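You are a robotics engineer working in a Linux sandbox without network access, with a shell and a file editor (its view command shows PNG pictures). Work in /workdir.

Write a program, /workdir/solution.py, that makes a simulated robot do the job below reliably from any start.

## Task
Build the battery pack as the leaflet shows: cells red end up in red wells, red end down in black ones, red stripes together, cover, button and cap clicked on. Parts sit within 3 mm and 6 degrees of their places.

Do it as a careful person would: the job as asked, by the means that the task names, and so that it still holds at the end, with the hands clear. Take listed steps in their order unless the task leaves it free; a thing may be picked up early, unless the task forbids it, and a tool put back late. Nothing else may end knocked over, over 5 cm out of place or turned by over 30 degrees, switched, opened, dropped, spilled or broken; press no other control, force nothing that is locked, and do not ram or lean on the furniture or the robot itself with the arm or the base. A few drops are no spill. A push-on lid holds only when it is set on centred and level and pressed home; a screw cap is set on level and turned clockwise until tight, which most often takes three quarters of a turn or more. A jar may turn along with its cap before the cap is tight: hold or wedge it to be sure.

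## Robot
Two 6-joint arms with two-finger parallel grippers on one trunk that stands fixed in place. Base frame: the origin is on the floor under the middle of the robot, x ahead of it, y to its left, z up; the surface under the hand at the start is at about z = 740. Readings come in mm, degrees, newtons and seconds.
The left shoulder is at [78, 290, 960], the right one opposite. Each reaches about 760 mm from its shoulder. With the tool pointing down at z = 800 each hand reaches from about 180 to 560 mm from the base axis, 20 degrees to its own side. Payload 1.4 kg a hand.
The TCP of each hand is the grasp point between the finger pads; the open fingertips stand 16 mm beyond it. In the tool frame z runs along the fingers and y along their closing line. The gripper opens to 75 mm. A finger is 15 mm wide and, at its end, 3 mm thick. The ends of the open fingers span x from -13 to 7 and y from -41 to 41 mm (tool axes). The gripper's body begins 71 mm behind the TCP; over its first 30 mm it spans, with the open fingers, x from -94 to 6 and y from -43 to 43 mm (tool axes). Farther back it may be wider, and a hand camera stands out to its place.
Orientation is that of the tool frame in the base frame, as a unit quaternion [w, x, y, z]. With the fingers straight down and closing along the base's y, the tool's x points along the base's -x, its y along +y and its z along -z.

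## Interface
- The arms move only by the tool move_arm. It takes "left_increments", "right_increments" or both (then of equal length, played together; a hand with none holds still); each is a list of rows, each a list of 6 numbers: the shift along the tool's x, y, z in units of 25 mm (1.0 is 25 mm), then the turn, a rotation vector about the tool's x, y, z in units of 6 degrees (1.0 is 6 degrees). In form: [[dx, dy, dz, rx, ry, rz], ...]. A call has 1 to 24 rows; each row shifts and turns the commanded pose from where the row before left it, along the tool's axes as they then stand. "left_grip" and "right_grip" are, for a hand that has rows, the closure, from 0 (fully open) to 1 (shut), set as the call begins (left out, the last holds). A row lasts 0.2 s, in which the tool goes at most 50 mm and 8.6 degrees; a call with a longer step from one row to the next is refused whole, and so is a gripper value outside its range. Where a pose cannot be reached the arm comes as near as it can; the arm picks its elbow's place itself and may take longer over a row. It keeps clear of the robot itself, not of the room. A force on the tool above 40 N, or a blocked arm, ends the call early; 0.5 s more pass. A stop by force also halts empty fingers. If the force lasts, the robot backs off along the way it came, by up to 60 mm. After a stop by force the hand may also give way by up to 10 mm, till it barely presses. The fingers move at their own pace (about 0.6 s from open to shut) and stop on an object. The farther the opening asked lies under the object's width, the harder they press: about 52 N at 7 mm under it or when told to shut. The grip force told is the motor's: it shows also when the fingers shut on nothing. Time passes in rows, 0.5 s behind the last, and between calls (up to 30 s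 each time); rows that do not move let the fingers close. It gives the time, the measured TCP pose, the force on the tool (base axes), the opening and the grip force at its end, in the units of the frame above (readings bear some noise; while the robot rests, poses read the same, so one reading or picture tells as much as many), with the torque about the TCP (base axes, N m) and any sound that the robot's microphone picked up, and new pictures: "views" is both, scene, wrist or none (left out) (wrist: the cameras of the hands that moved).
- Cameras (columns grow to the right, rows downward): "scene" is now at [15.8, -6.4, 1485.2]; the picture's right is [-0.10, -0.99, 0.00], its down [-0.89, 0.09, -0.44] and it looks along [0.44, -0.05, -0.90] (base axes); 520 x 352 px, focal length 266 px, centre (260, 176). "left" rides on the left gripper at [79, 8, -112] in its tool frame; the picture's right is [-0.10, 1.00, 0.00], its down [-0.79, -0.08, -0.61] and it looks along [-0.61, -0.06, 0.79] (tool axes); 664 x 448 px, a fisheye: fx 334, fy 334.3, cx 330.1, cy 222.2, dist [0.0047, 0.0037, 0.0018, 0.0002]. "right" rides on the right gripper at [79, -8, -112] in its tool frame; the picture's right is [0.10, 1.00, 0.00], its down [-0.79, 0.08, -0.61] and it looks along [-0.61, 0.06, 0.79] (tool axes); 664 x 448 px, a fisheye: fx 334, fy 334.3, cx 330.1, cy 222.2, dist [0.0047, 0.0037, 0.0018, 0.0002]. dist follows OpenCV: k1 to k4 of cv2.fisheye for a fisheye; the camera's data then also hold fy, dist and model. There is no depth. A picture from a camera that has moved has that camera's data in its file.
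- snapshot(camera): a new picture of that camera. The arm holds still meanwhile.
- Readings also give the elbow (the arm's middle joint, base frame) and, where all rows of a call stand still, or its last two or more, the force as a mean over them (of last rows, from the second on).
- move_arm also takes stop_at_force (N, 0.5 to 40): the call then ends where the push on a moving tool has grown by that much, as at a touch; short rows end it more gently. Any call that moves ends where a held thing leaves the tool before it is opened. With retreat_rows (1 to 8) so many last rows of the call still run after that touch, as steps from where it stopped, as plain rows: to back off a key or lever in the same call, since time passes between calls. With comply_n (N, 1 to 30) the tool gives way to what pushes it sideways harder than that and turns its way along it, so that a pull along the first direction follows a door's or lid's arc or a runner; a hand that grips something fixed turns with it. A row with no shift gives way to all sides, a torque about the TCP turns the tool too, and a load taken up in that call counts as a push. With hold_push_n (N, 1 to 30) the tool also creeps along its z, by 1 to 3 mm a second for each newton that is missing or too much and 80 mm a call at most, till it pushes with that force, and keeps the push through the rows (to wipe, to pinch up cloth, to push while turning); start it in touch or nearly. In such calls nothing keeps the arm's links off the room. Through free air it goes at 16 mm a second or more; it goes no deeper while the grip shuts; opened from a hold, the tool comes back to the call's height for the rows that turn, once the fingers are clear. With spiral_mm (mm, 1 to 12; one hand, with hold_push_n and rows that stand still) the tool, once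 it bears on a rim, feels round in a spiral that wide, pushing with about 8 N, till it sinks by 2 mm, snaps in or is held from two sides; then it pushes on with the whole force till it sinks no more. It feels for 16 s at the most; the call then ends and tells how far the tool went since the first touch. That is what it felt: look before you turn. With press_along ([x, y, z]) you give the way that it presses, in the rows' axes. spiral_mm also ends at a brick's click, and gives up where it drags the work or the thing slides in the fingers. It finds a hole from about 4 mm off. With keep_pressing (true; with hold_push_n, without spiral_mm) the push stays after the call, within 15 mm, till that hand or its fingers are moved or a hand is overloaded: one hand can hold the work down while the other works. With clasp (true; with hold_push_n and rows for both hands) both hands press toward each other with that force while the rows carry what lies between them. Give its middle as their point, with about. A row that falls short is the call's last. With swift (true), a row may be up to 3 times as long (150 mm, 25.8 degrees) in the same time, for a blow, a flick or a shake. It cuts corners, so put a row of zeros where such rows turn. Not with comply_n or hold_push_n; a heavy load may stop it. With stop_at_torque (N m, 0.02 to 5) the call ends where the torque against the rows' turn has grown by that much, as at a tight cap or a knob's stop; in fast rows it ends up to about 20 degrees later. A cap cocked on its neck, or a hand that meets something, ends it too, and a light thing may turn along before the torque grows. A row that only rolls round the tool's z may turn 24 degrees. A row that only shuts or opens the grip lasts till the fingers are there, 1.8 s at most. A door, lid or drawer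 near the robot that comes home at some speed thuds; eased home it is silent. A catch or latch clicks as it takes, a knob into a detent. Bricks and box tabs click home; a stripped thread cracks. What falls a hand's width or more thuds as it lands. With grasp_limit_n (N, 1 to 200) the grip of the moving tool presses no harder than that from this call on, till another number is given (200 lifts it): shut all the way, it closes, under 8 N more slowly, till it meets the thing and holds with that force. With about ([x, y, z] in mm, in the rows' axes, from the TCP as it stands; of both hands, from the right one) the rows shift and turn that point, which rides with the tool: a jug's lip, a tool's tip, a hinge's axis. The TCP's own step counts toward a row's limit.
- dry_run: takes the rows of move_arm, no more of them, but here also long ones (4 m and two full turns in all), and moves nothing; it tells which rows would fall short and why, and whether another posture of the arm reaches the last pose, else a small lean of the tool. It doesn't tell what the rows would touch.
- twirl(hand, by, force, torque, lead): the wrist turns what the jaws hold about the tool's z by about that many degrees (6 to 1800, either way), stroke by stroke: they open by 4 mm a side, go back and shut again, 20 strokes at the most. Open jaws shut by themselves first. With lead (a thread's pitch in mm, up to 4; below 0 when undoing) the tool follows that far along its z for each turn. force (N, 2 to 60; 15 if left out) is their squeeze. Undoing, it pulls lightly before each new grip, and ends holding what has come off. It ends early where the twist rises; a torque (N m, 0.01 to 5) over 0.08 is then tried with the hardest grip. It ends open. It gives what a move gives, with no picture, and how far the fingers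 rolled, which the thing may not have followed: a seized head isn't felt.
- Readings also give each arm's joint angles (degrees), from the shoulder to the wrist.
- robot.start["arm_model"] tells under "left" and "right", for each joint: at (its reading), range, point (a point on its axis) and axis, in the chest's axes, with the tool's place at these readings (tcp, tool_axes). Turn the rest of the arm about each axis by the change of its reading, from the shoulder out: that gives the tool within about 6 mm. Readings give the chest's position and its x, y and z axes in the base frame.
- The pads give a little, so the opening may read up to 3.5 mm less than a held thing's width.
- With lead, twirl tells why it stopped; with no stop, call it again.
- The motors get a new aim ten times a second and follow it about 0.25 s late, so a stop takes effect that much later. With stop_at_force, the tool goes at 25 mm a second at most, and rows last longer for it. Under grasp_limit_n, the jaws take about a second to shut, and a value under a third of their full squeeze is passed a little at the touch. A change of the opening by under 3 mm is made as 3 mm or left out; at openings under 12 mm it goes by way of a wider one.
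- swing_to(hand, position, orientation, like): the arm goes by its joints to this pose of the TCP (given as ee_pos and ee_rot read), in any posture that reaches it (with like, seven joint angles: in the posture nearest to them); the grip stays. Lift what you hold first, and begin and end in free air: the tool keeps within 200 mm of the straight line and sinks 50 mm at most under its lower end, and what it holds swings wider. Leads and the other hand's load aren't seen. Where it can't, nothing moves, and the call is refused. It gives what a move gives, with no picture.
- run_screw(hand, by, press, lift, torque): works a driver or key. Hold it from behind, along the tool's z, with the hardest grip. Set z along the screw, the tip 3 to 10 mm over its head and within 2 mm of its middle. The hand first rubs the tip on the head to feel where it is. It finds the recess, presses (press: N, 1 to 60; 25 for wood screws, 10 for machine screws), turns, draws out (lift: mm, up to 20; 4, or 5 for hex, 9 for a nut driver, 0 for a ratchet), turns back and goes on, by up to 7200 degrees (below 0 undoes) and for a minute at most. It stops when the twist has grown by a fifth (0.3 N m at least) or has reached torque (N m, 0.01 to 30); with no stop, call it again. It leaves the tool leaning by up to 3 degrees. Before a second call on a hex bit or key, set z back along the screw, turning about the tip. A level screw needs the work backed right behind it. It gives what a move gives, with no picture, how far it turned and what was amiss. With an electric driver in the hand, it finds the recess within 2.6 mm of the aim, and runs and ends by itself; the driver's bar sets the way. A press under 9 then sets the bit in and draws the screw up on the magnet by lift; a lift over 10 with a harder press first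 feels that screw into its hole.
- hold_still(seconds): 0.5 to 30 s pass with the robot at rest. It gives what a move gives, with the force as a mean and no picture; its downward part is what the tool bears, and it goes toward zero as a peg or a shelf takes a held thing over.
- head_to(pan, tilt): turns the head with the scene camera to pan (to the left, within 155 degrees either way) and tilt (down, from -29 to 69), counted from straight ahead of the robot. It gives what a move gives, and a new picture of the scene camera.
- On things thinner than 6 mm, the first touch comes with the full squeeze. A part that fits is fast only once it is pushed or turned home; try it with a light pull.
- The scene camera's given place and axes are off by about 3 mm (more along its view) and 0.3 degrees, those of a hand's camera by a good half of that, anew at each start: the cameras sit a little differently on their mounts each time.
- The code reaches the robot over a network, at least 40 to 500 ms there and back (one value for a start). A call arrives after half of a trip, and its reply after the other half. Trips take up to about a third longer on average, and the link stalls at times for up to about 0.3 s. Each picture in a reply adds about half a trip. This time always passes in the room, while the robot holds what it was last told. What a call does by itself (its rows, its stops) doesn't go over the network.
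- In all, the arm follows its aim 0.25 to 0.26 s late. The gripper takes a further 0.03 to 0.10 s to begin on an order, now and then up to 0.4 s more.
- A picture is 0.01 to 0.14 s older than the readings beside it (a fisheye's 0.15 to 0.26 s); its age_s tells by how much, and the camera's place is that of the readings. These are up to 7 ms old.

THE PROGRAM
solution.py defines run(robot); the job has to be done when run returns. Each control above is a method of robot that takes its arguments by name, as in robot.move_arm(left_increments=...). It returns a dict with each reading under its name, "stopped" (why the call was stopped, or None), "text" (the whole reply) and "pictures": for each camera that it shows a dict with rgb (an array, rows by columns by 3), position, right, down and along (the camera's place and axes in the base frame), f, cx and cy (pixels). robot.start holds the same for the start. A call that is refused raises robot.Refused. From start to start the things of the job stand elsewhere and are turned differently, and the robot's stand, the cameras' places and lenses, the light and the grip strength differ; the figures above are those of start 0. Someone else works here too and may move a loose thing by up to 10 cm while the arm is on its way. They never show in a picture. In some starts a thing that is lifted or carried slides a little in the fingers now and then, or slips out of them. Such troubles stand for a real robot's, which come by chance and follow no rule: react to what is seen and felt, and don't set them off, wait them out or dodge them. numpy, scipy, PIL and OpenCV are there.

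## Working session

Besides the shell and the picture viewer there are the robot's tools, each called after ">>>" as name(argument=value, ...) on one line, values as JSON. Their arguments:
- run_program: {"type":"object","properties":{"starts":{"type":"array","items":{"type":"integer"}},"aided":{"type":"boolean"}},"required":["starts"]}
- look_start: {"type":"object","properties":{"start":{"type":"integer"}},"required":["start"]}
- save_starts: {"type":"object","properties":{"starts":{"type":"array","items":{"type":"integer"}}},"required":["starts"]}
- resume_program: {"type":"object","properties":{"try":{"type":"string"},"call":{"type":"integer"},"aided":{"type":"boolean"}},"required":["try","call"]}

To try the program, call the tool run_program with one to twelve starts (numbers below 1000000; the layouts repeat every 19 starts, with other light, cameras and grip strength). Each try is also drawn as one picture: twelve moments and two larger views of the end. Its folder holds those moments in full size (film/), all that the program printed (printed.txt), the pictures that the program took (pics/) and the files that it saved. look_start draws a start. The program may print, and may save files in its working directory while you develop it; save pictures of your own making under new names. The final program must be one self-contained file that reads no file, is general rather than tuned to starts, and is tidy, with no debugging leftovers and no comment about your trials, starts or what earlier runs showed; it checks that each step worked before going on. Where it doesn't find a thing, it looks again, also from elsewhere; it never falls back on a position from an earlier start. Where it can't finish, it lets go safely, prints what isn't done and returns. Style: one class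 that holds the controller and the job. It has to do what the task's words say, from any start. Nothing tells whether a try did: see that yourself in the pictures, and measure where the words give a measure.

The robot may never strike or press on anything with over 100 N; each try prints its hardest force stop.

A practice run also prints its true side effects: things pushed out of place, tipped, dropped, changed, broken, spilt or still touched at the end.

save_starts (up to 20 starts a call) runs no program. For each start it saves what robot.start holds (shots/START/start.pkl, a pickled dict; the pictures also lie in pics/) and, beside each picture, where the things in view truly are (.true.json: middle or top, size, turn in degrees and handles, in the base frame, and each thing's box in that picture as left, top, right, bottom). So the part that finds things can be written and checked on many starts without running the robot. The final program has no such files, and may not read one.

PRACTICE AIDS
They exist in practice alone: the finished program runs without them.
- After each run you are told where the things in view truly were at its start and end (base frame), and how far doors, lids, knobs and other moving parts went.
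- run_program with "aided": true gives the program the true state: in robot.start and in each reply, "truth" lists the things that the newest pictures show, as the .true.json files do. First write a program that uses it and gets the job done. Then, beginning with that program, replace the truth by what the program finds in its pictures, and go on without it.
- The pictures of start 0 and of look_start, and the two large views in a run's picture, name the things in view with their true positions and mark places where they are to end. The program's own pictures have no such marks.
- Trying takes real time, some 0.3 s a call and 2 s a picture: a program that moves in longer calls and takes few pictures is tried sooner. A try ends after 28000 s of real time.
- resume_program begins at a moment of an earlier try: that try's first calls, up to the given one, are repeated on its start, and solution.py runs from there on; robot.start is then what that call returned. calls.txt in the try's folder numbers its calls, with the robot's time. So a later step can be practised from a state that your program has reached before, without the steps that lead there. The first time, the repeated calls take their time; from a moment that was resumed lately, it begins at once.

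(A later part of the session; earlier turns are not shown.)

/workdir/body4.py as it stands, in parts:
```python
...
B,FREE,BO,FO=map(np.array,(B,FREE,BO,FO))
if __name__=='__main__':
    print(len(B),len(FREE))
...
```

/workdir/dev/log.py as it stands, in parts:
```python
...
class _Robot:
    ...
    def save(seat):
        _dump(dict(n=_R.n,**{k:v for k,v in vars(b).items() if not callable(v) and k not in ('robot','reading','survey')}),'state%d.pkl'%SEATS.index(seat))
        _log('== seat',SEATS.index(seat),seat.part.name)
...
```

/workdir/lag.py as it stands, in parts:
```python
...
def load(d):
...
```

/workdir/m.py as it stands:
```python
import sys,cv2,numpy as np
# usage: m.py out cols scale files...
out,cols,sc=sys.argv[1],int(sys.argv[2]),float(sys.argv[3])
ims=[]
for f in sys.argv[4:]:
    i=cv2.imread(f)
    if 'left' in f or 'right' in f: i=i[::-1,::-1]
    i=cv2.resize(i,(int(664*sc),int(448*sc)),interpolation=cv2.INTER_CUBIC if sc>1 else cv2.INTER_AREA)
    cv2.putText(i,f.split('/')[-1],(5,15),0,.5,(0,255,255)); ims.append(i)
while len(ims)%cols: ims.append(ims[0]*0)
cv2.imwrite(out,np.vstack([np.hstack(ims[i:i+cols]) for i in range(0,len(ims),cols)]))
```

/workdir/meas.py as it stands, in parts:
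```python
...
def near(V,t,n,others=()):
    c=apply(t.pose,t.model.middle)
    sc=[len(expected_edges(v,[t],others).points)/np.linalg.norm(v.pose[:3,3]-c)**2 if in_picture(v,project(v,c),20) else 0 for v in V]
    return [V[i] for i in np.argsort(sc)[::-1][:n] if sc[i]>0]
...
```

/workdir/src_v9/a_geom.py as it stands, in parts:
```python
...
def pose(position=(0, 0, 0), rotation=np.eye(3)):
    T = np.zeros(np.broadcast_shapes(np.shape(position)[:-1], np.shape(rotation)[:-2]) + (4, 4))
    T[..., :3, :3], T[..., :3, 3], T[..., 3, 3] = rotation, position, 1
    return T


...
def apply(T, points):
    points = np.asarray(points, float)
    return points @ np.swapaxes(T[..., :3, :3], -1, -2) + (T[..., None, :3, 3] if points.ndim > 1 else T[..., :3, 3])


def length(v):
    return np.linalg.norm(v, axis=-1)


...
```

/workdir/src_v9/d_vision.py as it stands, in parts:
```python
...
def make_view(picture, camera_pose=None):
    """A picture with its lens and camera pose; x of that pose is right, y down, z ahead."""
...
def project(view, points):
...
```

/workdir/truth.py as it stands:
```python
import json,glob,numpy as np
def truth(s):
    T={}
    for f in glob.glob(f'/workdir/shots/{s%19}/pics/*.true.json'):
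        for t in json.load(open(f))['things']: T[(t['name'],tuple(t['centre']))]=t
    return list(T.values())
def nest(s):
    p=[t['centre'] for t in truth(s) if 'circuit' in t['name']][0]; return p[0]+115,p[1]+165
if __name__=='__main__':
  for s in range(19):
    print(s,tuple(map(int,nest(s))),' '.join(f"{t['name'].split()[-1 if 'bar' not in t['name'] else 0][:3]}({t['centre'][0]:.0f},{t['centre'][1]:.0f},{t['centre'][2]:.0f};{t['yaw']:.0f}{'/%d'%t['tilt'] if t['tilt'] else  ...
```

View /workdir/v/a.png

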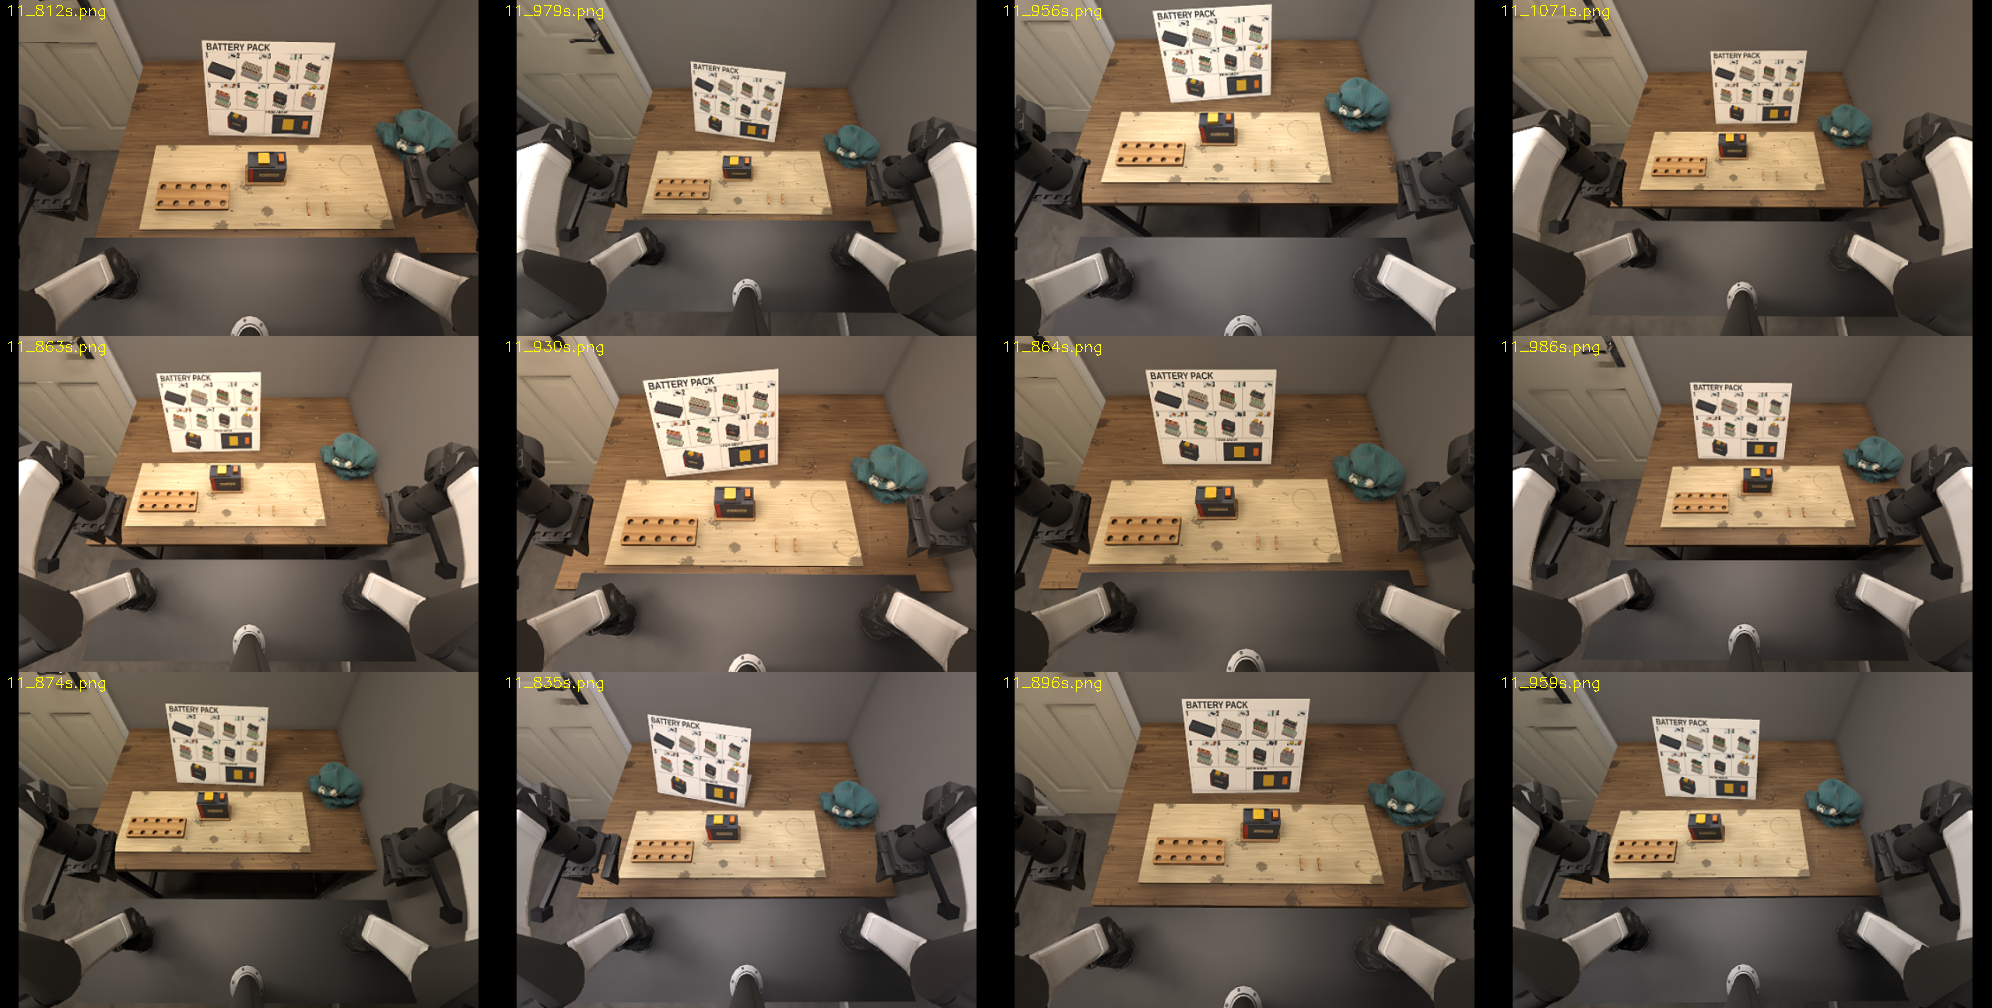

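```bash
cd /workdir && cat runs/037_start152/pics/007_left.json | cut -c1-400; cat > t22.py <<'EOF'
from lib import *
import json, pickle
from PIL import Image
NEST=[(386,-56),(386,44),(536,94),(436,-6),(386,-56),(486,44),(486,94),(436,-6),(386,44),(536,-56),(386,94),(486,-56),(386,94),(436,44),(536,144),(436,94),(436,144),(436,-56),(436,144)]
STARTS=[152,153,154,157,158,160,162,163,166,167,169,170]
def views(s):
    fs=sorted((f for f in glob.glob(f'/workdir/runs/037_start{s}/pics/*.png') if 'scene' not in f),key=lambda f:int(f.split('/')[-1].split('_')[0]))
    for f in fs:
        j=json.load(open(f[:-3]+'json')); j['rgb']=np.array(Image.open(f).convert('RGB')); yield f,make_view(j)
def crop(v,s,z,half,size):
    p=np.array([*NEST[s%19],z]); c=project(v,p); r=half*334/length(p-v.pose[:3,3])
    M=np.array([[-2*r/size,0,c[0]+r],[0,-2*r/size,c[1]+r]])
    return cv2.warpAffine(v.rgb,M,(size,size),flags=cv2.INTER_CUBIC|cv2.WARP_INVERSE_MAP)
if __name__=='__main__':
    rows=[]; allp={}
    for s in STARTS:
        V=list(views(s)); p=np.array([*NEST[s%19],810.]); near=[]
        for f,v in V:
            tip=apply(v.pose,(0,-0.05*140,140))
            near.append(length((tip-p)[:2])<75 and length(v.pose[:3,3]-p)<290)
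        last=[k for k in range(len(V)) if near[k] and (k+1==len(V) or not near[k+1])][-13:]
        allp[s]=[V[k][0] for k in last]; ims=[]
        for i,k in enumerate(last):
            im=crop(V[k][1],s,815,75,120); cv2.putText(im,f'{s}:{i}',(2,12),0,.4,(255,255,0)); ims.append(im)
        rows.append(np.hstack(ims+[ims[0]*0]*(13-len(ims))))
    pickle.dump(allp,open('v/allp.pkl','wb')); Image.fromarray(np.vstack(rows)).save('v/a.png')
EOF
python t22.py
```

```text
{"position": [194.8, 76.1, 1056.5], "right": [0.5971, 0.8018, -0.0241], "down": [0.7274, -0.5285, 0.4377], "along": [0.3383, -0.2789, -0.8988], "f": 334.0, "cx": 330.1, "cy": 222.2, "fy": 334.3, "dist": [0.0047, 0.0037, 0.0018, 0.0002], "model": "fisheye", "age_s": 0.222}
```

View /workdir/v/a.png

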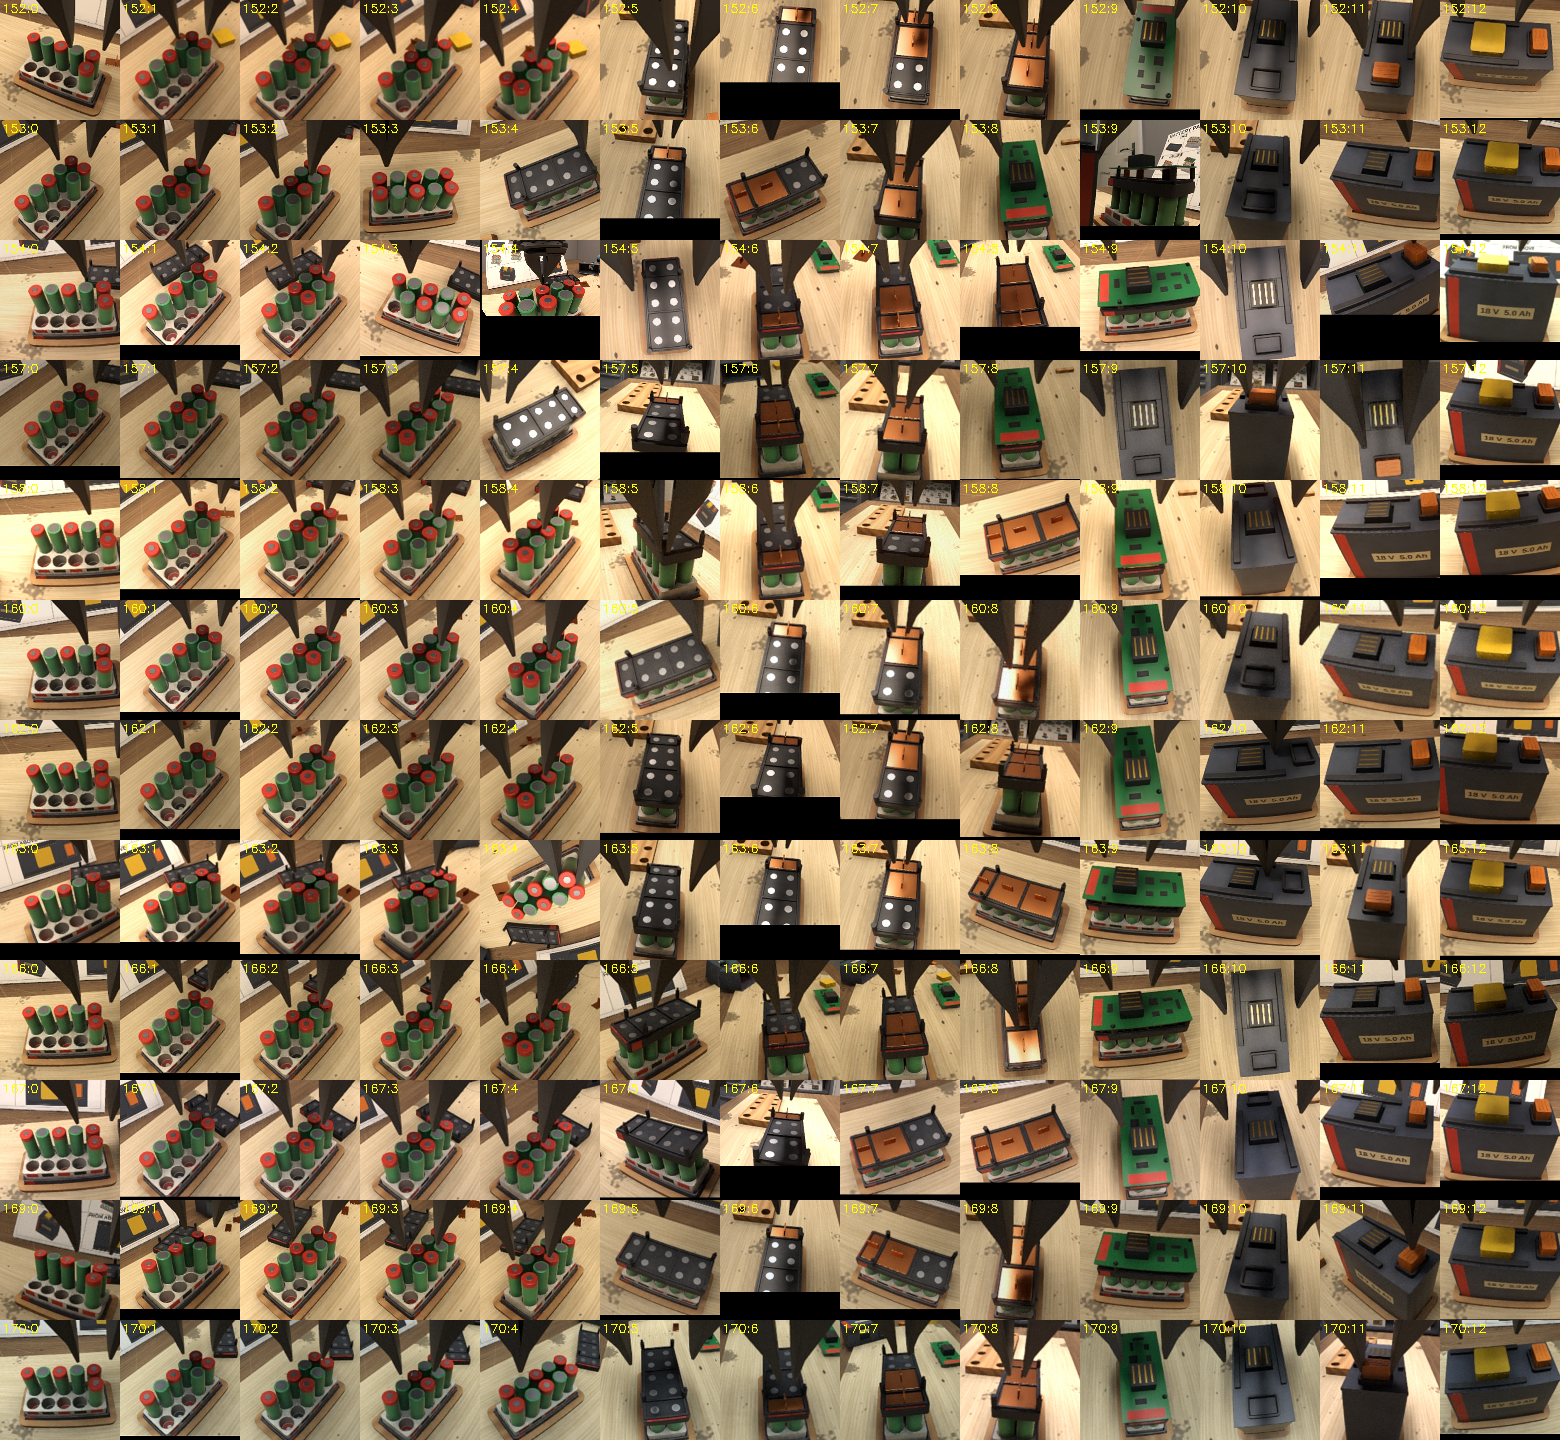

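```bash
cd /workdir && cat > t23.py <<'EOF'
from t22 import *
allp=pickle.load(open('v/allp.pkl','rb')); ims=[]
def load(f):
    j=json.load(open(f[:-3]+'json')); j['rgb']=np.array(Image.open(f).convert('RGB')); return make_view(j)
for stage,z in ((4,810),(8,826)):
    for s in STARTS:
        i=stage-(s in (153,157))
        im=crop(load(allp[s][i]),s,z,72,310); cv2.putText(im,f'{s}',(2,16),0,.6,(255,255,0)); ims.append(im)
Image.fromarray(np.vstack([np.hstack(ims[i:i+6]) for i in range(0,24,6)])).save('v/a.png')
EOF
python t23.py
```

```text
(no output)
```

View /workdir/v/a.png

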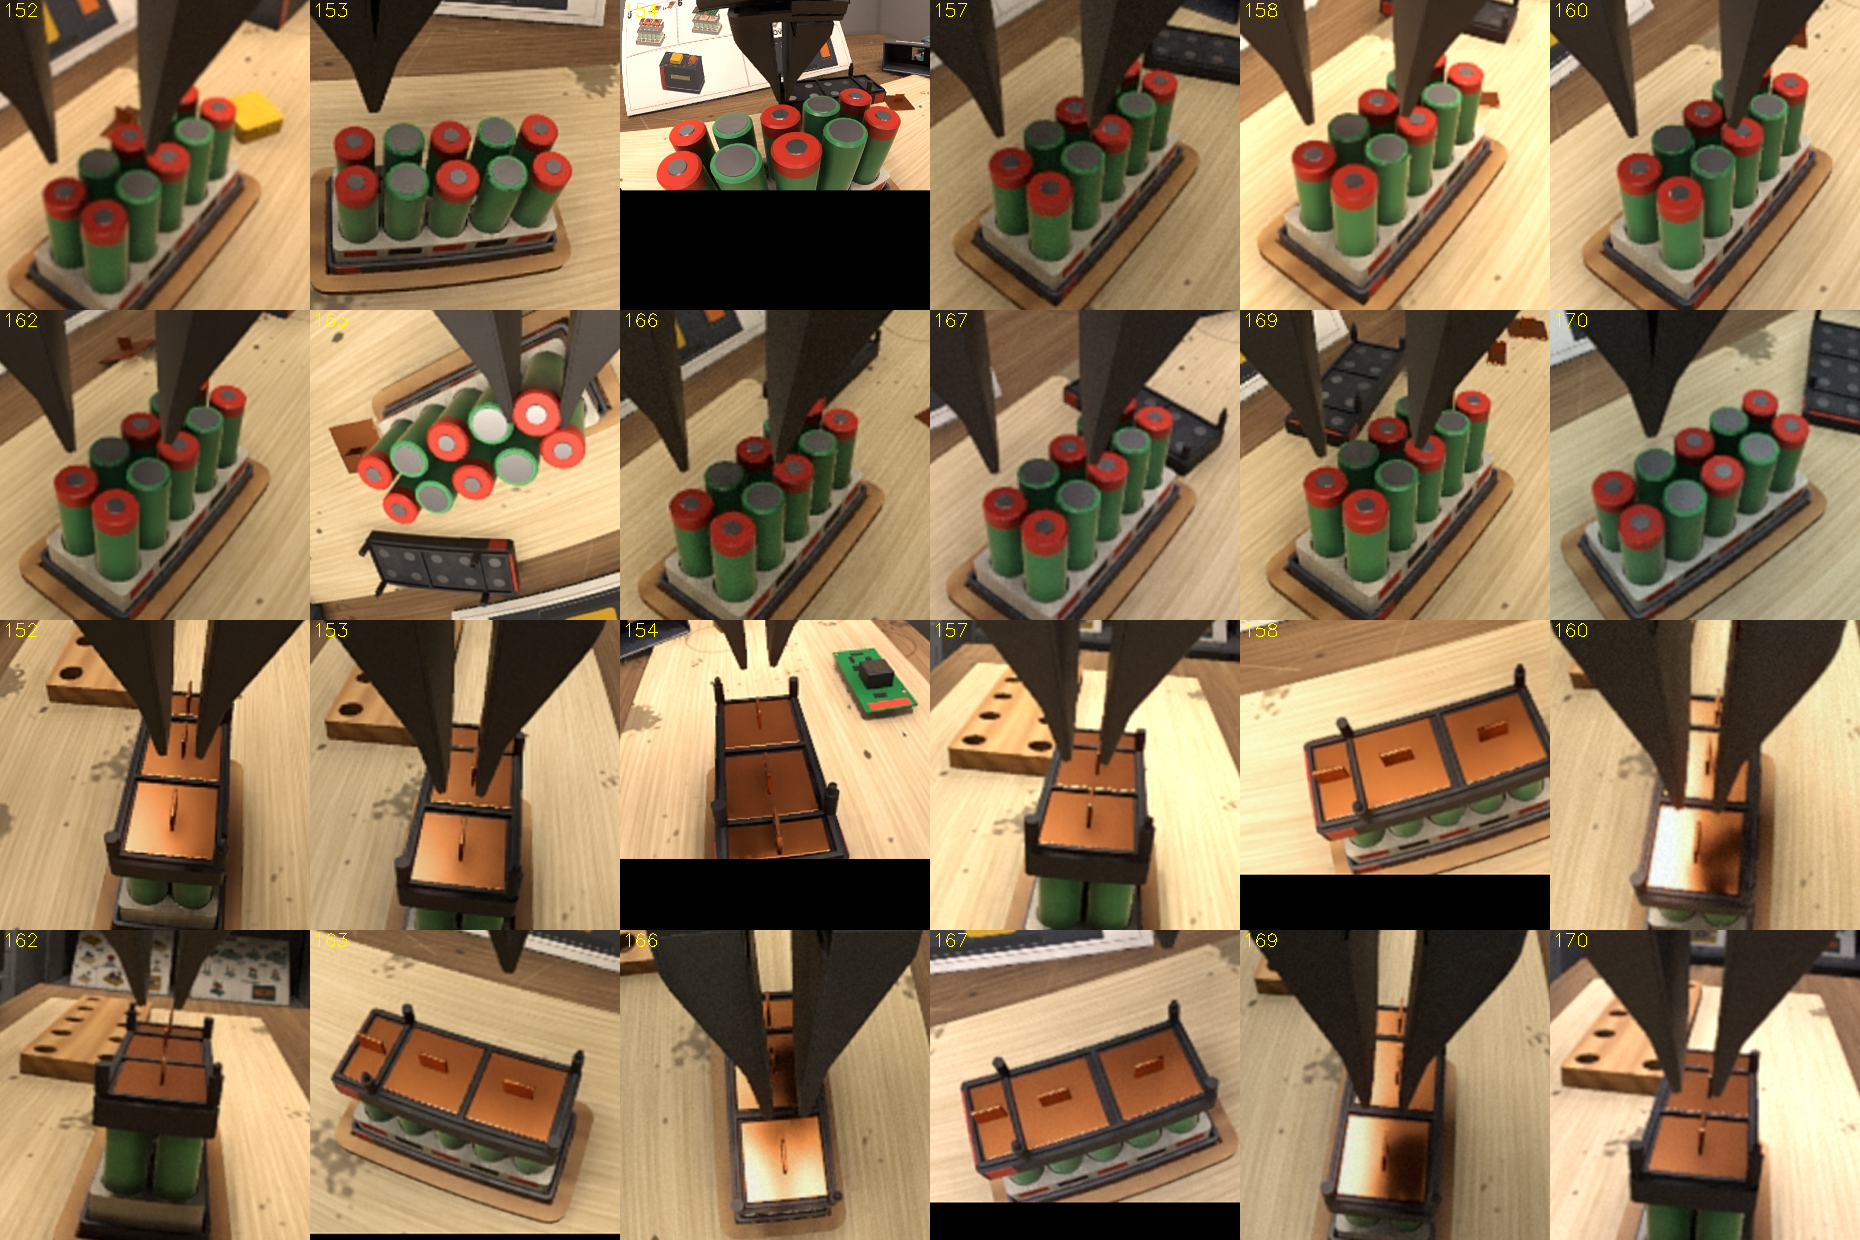

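```bash
cd /workdir; cmp solution.py runs/037_start170/solution.py && echo same
```

```text
same
```

>>> run_program(starts=[155,156,159,161,164,165,168])

```text
start 155: the program ran to its end; ended at 748 s after 276 calls; force stops 0; side effects: none; picture: runs/038_start155/film.png
truly, at the start (base frame, mm): cell cradle middle [509.0, 109.0, 764.0], turned -17.0 degrees; lithium cell middle [334.0, 134.0, 784.0], turned -90.0 degrees; lithium cell middle [388.0, 134.0, 784.0], turned -90.0 degrees; lithium cell middle [334.0, 184.0, 784.0], turned -90.0 degrees; lithium cell middle [449.0, 202.0, 784.0], turned 136.0 degrees; lithium cell middle [334.0, 234.0, 784.0], turned -90.0 degrees; lithium cell middle [388.0, 234.0, 784.0], turned -90.0 degrees; lithium cell middle [334.0, 284.0, 784.0], turned -90.0 degrees; lithium cell middle [388.0, 284.0, 784.0], turned -90.0 degrees; lithium cell middle [329.0, 362.0, 784.0], turned 83.0 degrees; lithium cell middle [388.0, 334.0, 784.0], turned -90.0 degrees; contact carrier middle [515.0, -218.0, 767.0], turned -13.0 degrees; narrow bus bar middle [480.0, -137.0, 759.0], turned 127.0 degrees; wide bus bar middle [313.0, -331.0, 759.0], turned -74.0 degrees; wide bus bar middle [479.0, -396.0, 759.0], turned 20.0 degrees; circuit board middle [321.0, -171.0, 770.0], turned -90.0 degrees
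truly, at the end (base frame, mm): cell cradle middle [435.0, -7.0, 767.0], turned -90.0 degrees; lithium cell middle [446.0, -50.0, 789.0], turned -110.0 degrees; lithium cell middle [424.0, -28.0, 789.0], turned -118.0 degrees; lithium cell middle [425.0, 15.0, 789.0], turned -109.0 degrees; lithium cell middle [424.0, -50.0, 789.0], turned 148.0 degrees; lithium cell middle [424.0, 36.0, 789.0], turned -114.0 degrees; lithium cell middle [424.0, -7.0, 789.0], turned -119.0 degrees; lithium cell middle [446.0, -28.0, 789.0], turned -160.0 degrees; lithium cell middle [446.0, -7.0, 789.0], turned -176.0 degrees; lithium cell middle [446.0, 36.0, 789.0], turned -16.0 degrees; lithium cell middle [446.0, 15.0, 789.0], turned 179.0 degrees; contact carrier middle [435.0, -7.0, 828.0], turned -90.0 degrees; narrow bus bar middle [435.0, 36.0, 831.0], turned 90.0 degrees; wide bus bar middle [435.0, 5.0, 831.0], turned 91.0 degrees; wide bus bar middle [435.0, -39.0, 831.0], turned 91.0 degrees; circuit board middle [435.0, -6.0, 847.0], turned -89.0 degrees
The pack is built.

start 156: the program ran to its end; ended at 773 s after 288 calls; force stops 0; side effects: none; picture: runs/038_start156/film.png
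truly, at the start (base frame, mm): cell cradle middle [464.0, -22.0, 764.0], turned -77.0 degrees; lithium cell middle [284.0, 84.0, 784.0], turned -90.0 degrees; lithium cell middle [338.0, 84.0, 784.0], turned -90.0 degrees; lithium cell middle [284.0, 134.0, 784.0], turned -90.0 degrees; lithium cell middle [366.0, 129.0, 784.0], turned -63.0 degrees; lithium cell middle [284.0, 184.0, 784.0], turned -90.0 degrees; lithium cell middle [338.0, 184.0, 784.0], turned -90.0 degrees; lithium cell middle [284.0, 234.0, 784.0], turned -90.0 degrees; lithium cell middle [422.0, 231.0, 784.0], turned -28.0 degrees; lithium cell middle [288.0, 370.0, 772.0], turned 131.0 degrees; lithium cell middle [338.0, 284.0, 784.0], turned -90.0 degrees; contact carrier middle [354.0, -439.0, 767.0], turned -88.0 degrees; narrow bus bar middle [533.0, -295.0, 747.0], turned 91.0 degrees; wide bus bar middle [291.0, -120.0, 759.0], turned -159.0 degrees; wide bus bar middle [465.0, -184.0, 759.0], turned -91.0 degrees; circuit board middle [271.0, -221.0, 770.0], turned -90.0 degrees
truly, at the end (base frame, mm): cell cradle middle [386.0, -56.0, 767.0], turned -90.0 degrees; lithium cell middle [397.0, -99.0, 789.0], turned -110.0 degrees; lithium cell middle [397.0, -77.0, 789.0], turned -48.0 degrees; lithium cell middle [375.0, -77.0, 789.0], turned -100.0 degrees; lithium cell middle [375.0, -99.0, 789.0], turned -103.0 degrees; lithium cell middle [375.0, -56.0, 789.0], turned -102.0 degrees; lithium cell middle [397.0, -56.0, 789.0], turned -161.0 degrees; lithium cell middle [375.0, -34.0, 789.0], turned -100.0 degrees; lithium cell middle [397.0, -13.0, 789.0], turned -115.0 degrees; lithium cell middle [375.0, -13.0, 789.0], turned 58.0 degrees; lithium cell middle [397.0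, -34.0, 789.0], turned 179.0 degrees; contact carrier middle [386.0, -56.0, 828.0], turned -90.0 degrees; wide bus bar middle [385.0, -88.0, 831.0], turned -90.0 degrees; circuit board middle [386.0, -56.0, 847.0], turned -90.0 degrees; pack cover middle [386.0, -56.0, 811.0], turned -89.0 degrees; latch button middle [387.0, -98.0, 857.0], turned 91.0 degrees
Trying again: the narrow bus bar is not where it was.
The pack is built.

start 159: the program ran to its end; ended at 862 s after 320 calls; force stops 0; side effects: none; picture: runs/038_start159/film.png
truly, at the start (base frame, mm): cell cradle middle [265.0, 31.0, 764.0], turned 108.0 degrees; lithium cell middle [334.0, 134.0, 784.0], turned -90.0 degrees; lithium cell middle [388.0, 134.0, 784.0], turned -90.0 degrees; lithium cell middle [334.0, 184.0, 784.0], turned -90.0 degrees; lithium cell middle [388.0, 184.0, 784.0], turned -90.0 degrees; lithium cell middle [237.0, 209.0, 772.0], turned -177.0 degrees; lithium cell middle [416.0, 220.0, 784.0], turned -30.0 degrees; lithium cell middle [334.0, 284.0, 784.0], turned -90.0 degrees; lithium cell middle [449.0, 287.0, 784.0], turned 162.0 degrees; lithium cell middle [346.0, 437.0, 749.0], turned 180.0 degrees; lithium cell middle [388.0, 334.0, 784.0], turned -90.0 degrees; contact carrier middle [504.0, -149.0, 767.0], turned 83.0 degrees; narrow bus bar middle [444.0, -107.0, 759.0], turned -178.0 degrees; wide bus bar middle [414.0, -196.0, 759.0], turned -90.0 degrees; wide bus bar middle [431.0, -285.0, 759.0], turned 86.0 degrees; circuit board middle [321.0, -171.0, 770.0], turned -90.0 degrees
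truly, at the end (base frame, mm): cell cradle middle [437.0, -5.0, 767.0], turned 90.0 degrees; lithium cell middle [447.0, 38.0, 789.0], turned -157.0 degrees; lithium cell middle [426.0, 38.0, 789.0], turned -13.0 degrees; contact carrier middle [437.0, -5.0, 828.0], turned -89.0 degrees; narrow bus bar middle [435.0, 38.0, 831.0], turned -89.0 degrees; circuit board middle [437.0, -5.0, 847.0], turned -89.0 degrees; pack cover middle [436.0, -5.0, 811.0], turned -89.0 degrees; latch button middle [437.0, -47.0, 857.0], turned -90.0 degrees; terminal cap middle [436.0, 6.0, 855.0], turned 1.0 degrees
Trying again: the narrow bus bar does not go in.
The pack is built.

start 161: the program ran to its end; ended at 883 s after 321 calls; force stops 0; side effects: none; picture: runs/038_start161/film.png
truly, at the start (base frame, mm): cell cradle middle [640.0, 188.0, 764.0], turned 89.0 degrees; lithium cell middle [434.0, 84.0, 784.0], turned -90.0 degrees; lithium cell middle [488.0, 84.0, 784.0], turned -90.0 degrees; lithium cell middle [434.0, 134.0, 784.0], turned -90.0 degrees; lithium cell middle [488.0, 134.0, 784.0], turned -90.0 degrees; lithium cell middle [402.0, 179.0, 784.0], turned 72.0 degrees; lithium cell middle [532.0, 189.0, 784.0], turned -98.0 degrees; lithium cell middle [434.0, 234.0, 784.0], turned -90.0 degrees; lithium cell middle [488.0, 234.0, 784.0], turned -90.0 degrees; lithium cell middle [436.0, 373.0, 772.0], turned 127.0 degrees; lithium cell middle [488.0, 284.0, 784.0], turned -90.0 degrees; contact carrier middle [611.0, -245.0, 767.0], turned -146.0 degrees; narrow bus bar middle [499.0, -298.0, 759.0], turned 118.0 degrees; wide bus bar middle [516.0, -222.0, 759.0], turned -93.0 degrees; wide bus bar middle [504.0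, -383.0, 759.0], turned 113.0 degrees; circuit board middle [421.0, -221.0, 770.0], turned -90.0 degrees
truly, at the end (base frame, mm): circuit board middle [536.0, -56.0, 847.0], turned -91.0 degrees; pack cover middle [536.0, -56.0, 811.0], turned -91.0 degrees; latch button middle [536.0, -98.0, 857.0], turned 89.0 degrees; terminal cap middle [536.0, -45.0, 855.0], turned 89.0 degrees
Trying again: the narrow bus bar does not sit in its place.
Trying again: the cover does not sit in its place.
Trying again: the cover does not sit in its place.
The pack is built.

start 164: the program ran to its end; ended at 815 s after 285 calls; force stops 0; side effects: none; picture: runs/038_start164/film.png
truly, at the start (base frame, mm): cell cradle middle [205.0, 416.0, 763.0], turned 119.0 degrees; lithium cell middle [284.0, 234.0, 784.0], turned -90.0 degrees; lithium cell middle [338.0, 234.0, 784.0], turned -90.0 degrees; lithium cell middle [284.0, 284.0, 784.0], turned -90.0 degrees; lithium cell middle [394.0, 278.0, 784.0], turned 30.0 degrees; lithium cell middle [284.0, 334.0, 784.0], turned -90.0 degrees; lithium cell middle [385.0, 330.0, 784.0], turned -174.0 degrees; lithium cell middle [284.0, 384.0, 784.0], turned -90.0 degrees; lithium cell middle [433.0, 393.0, 784.0], turned -1.0 degrees; lithium cell middle [315.0, 511.0, 772.0], turned 148.0 degrees; lithium cell middle [338.0, 434.0, 784.0], turned -90.0 degrees; contact carrier middle [456.0, -51.0, 767.0], turned 51.0 degrees; narrow bus bar middle [377.0, -289.0, 759.0], turned 157.0 degrees; wide bus bar middle [324.0, 25.0, 759.0], turned 175.0 degrees; wide bus bar middle [344.0, -234.0, 759.0], turned -5.0 degrees; circuit board middle [271.0, -71.0, 770.0], turned -90.0 degrees
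truly, at the end (base frame, mm): pack cover middle [386.0, 95.0, 811.0], turned -90.0 degrees; latch button middle [386.0, 53.0, 857.0], turned -90.0 degrees; terminal cap middle [386.0, 106.0, 855.0], turned -90.0 degrees; battery parts board middle [356.0, 94.0, 755.0], turned -90.0 degrees; teal t-shirt middle [514.0, -452.0, 784.0], its own corners (two of the hem, then the upper outer ends) [[522.0, -546.0, 743.0], [495.0, -441.0, 742.0], [642.0, -533.0, 752.0], [454.0, -521.0, 741.0]], the middle of its top edge [545.0, -342.0, 744.0], 12% lying open; pack bottom shell middle [386.0, 95.0, 759.0], turned -90.0 degrees
The pack is built.

start 165: the program ran to its end; ended at 776 s after 287 calls; force stops 0; side effects: none; picture: runs/038_start165/film.png
truly, at the start (base frame, mm): cell cradle middle [276.0, 100.0, 764.0], turned 52.0 degrees; lithium cell middle [334.0, 184.0, 784.0], turned -90.0 degrees; lithium cell middle [388.0, 184.0, 784.0], turned -90.0 degrees; lithium cell middle [334.0, 234.0, 784.0], turned -90.0 degrees; lithium cell middle [451.0, 228.0, 784.0], turned -19.0 degrees; lithium cell middle [334.0, 284.0, 784.0], turned -90.0 degrees; lithium cell middle [388.0, 284.0, 784.0], turned -90.0 degrees; lithium cell middle [334.0, 334.0, 784.0], turned -90.0 degrees; lithium cell middle [478.0, 340.0, 784.0], turned -172.0 degrees; lithium cell middle [358.0, 458.0, 772.0], turned -15.0 degrees; lithium cell middle [388.0, 384.0, 784.0], turned -90.0 degrees; contact carrier middle [501.0, -134.0, 767.0], turned -179.0 degrees; narrow bus bar middle [425.0, -84.0, 759.0], turned -74.0 degrees; wide bus bar middle [305.0, -280.0, 759.0], turned 132.0 degrees; wide bus bar middle [416.0, -347.0, 759.0], turned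 -144.0 degrees; circuit board middle [321.0, -121.0, 770.0], turned -90.0 degrees
truly, at the end (base frame, mm): pack cover middle [437.0, 44.0, 811.0], turned -91.0 degrees; latch button middle [436.0, 2.0, 857.0], turned -91.0 degrees; terminal cap middle [437.0, 55.0, 855.0], turned 0.0 degrees; battery parts board middle [406.0, 44.0, 755.0], turned -90.0 degrees; teal t-shirt middle [563.0, -502.0, 784.0], its own corners (two of the hem, then the upper outer ends) [[571.0, -596.0, 743.0], [544.0, -492.0, 742.0], [692.0, -583.0, 752.0], [504.0, -571.0, 741.0]], the middle of its top edge [595.0, -392.0, 744.0], 12% lying open
The pack is built.

start 168: the program ran to its end; ended at 886 s after 297 calls; force stops 0; side effects: none; picture: runs/038_start168/film.png
truly, at the start (base frame, mm): cell cradle middle [501.0, 334.0, 764.0], turned -90.0 degrees; lithium cell middle [334.0, 284.0, 784.0], turned -90.0 degrees; lithium cell middle [388.0, 284.0, 784.0], turned -90.0 degrees; lithium cell middle [334.0, 334.0, 784.0], turned -90.0 degrees; lithium cell middle [421.0, 341.0, 784.0], turned -116.0 degrees; lithium cell middle [274.0, 367.0, 784.0], turned 161.0 degrees; lithium cell middle [388.0, 384.0, 784.0], turned -90.0 degrees; lithium cell middle [334.0, 434.0, 784.0], turned -90.0 degrees; lithium cell middle [388.0, 434.0, 784.0], turned -90.0 degrees; lithium cell middle [363.0, 555.0, 772.0], turned -107.0 degrees; lithium cell middle [388.0, 484.0, 784.0], turned -90.0 degrees; contact carrier middle [501.0, -21.0, 767.0], turned -90.0 degrees; narrow bus bar middle [538.0, 80.0, 759.0], turned 69.0 degrees; wide bus bar middle [291.0, -273.0, 754.0], turned 53.0 degrees; wide bus bar middle [399.0, -223.0, 759.0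], turned -116.0 degrees; circuit board middle [321.0, -21.0, 770.0], turned -90.0 degrees
truly, at the end (base frame, mm): pack cover middle [436.0, 144.0, 811.0], turned -90.0 degrees; latch button middle [436.0, 102.0, 857.0], turned -90.0 degrees; terminal cap middle [436.0, 155.0, 855.0], turned -90.0 degrees; battery parts board middle [406.0, 144.0, 755.0], turned -90.0 degrees; pack bottom shell middle [436.0, 144.0, 759.0], turned -90.0 degrees; teal t-shirt middle [564.0, -402.0, 783.0], its own corners (two of the hem, then the upper outer ends) [[571.0, -496.0, 743.0], [544.0, -392.0, 742.0], [692.0, -483.0, 752.0], [504.0, -471.0, 741.0]], the middle of its top edge [595.0, -292.0, 744.0], 12% lying open
Trying again: the contact carrier is not where it was.
Trying again: the cover slipped out.
The pack is built.
```

```bash
cd /workdir
sed -i 's/^STARTS=.*/STARTS=[155,156,159,161,164,165,168]/; s/037_start/038_start/' t22.py && python t22.py && cp v/a.png v/b.png && python m.py v/c.png 4 0.585 $(for s in 155 156 159 161 164 165 168; do ls runs/038_start$s/film/11_*.png | head -1; done) && python - <<'EOF'
import cv2,numpy as np
b,c=cv2.imread('/workdir/v/b.png'),cv2.imread('/workdir/v/c.png')
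c=cv2.resize(c,(b.shape[1],int(c.shape[0]*b.shape[1]/c.shape[1])))
cv2.imwrite('/workdir/v/a.png',np.vstack([b,c]))
EOF
```

```text
(no output)
```

View /workdir/v/a.png

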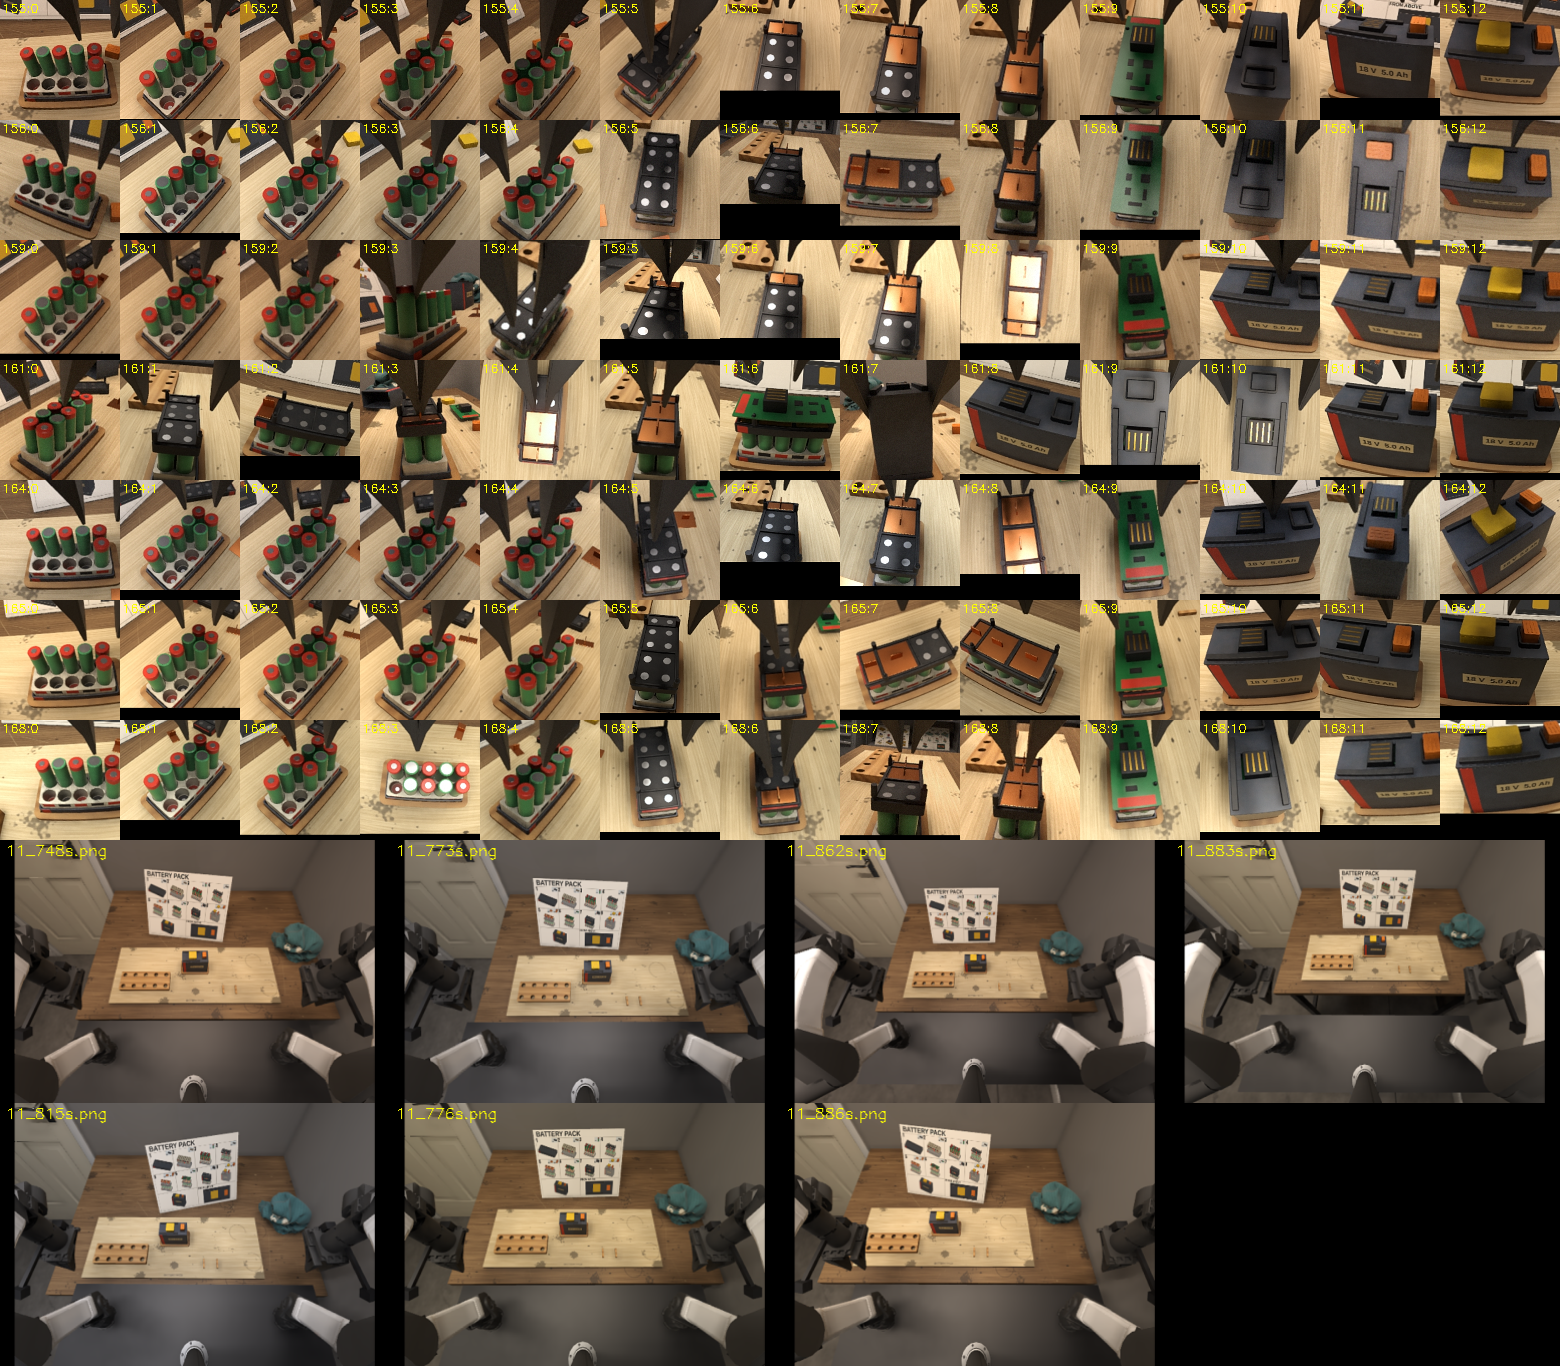

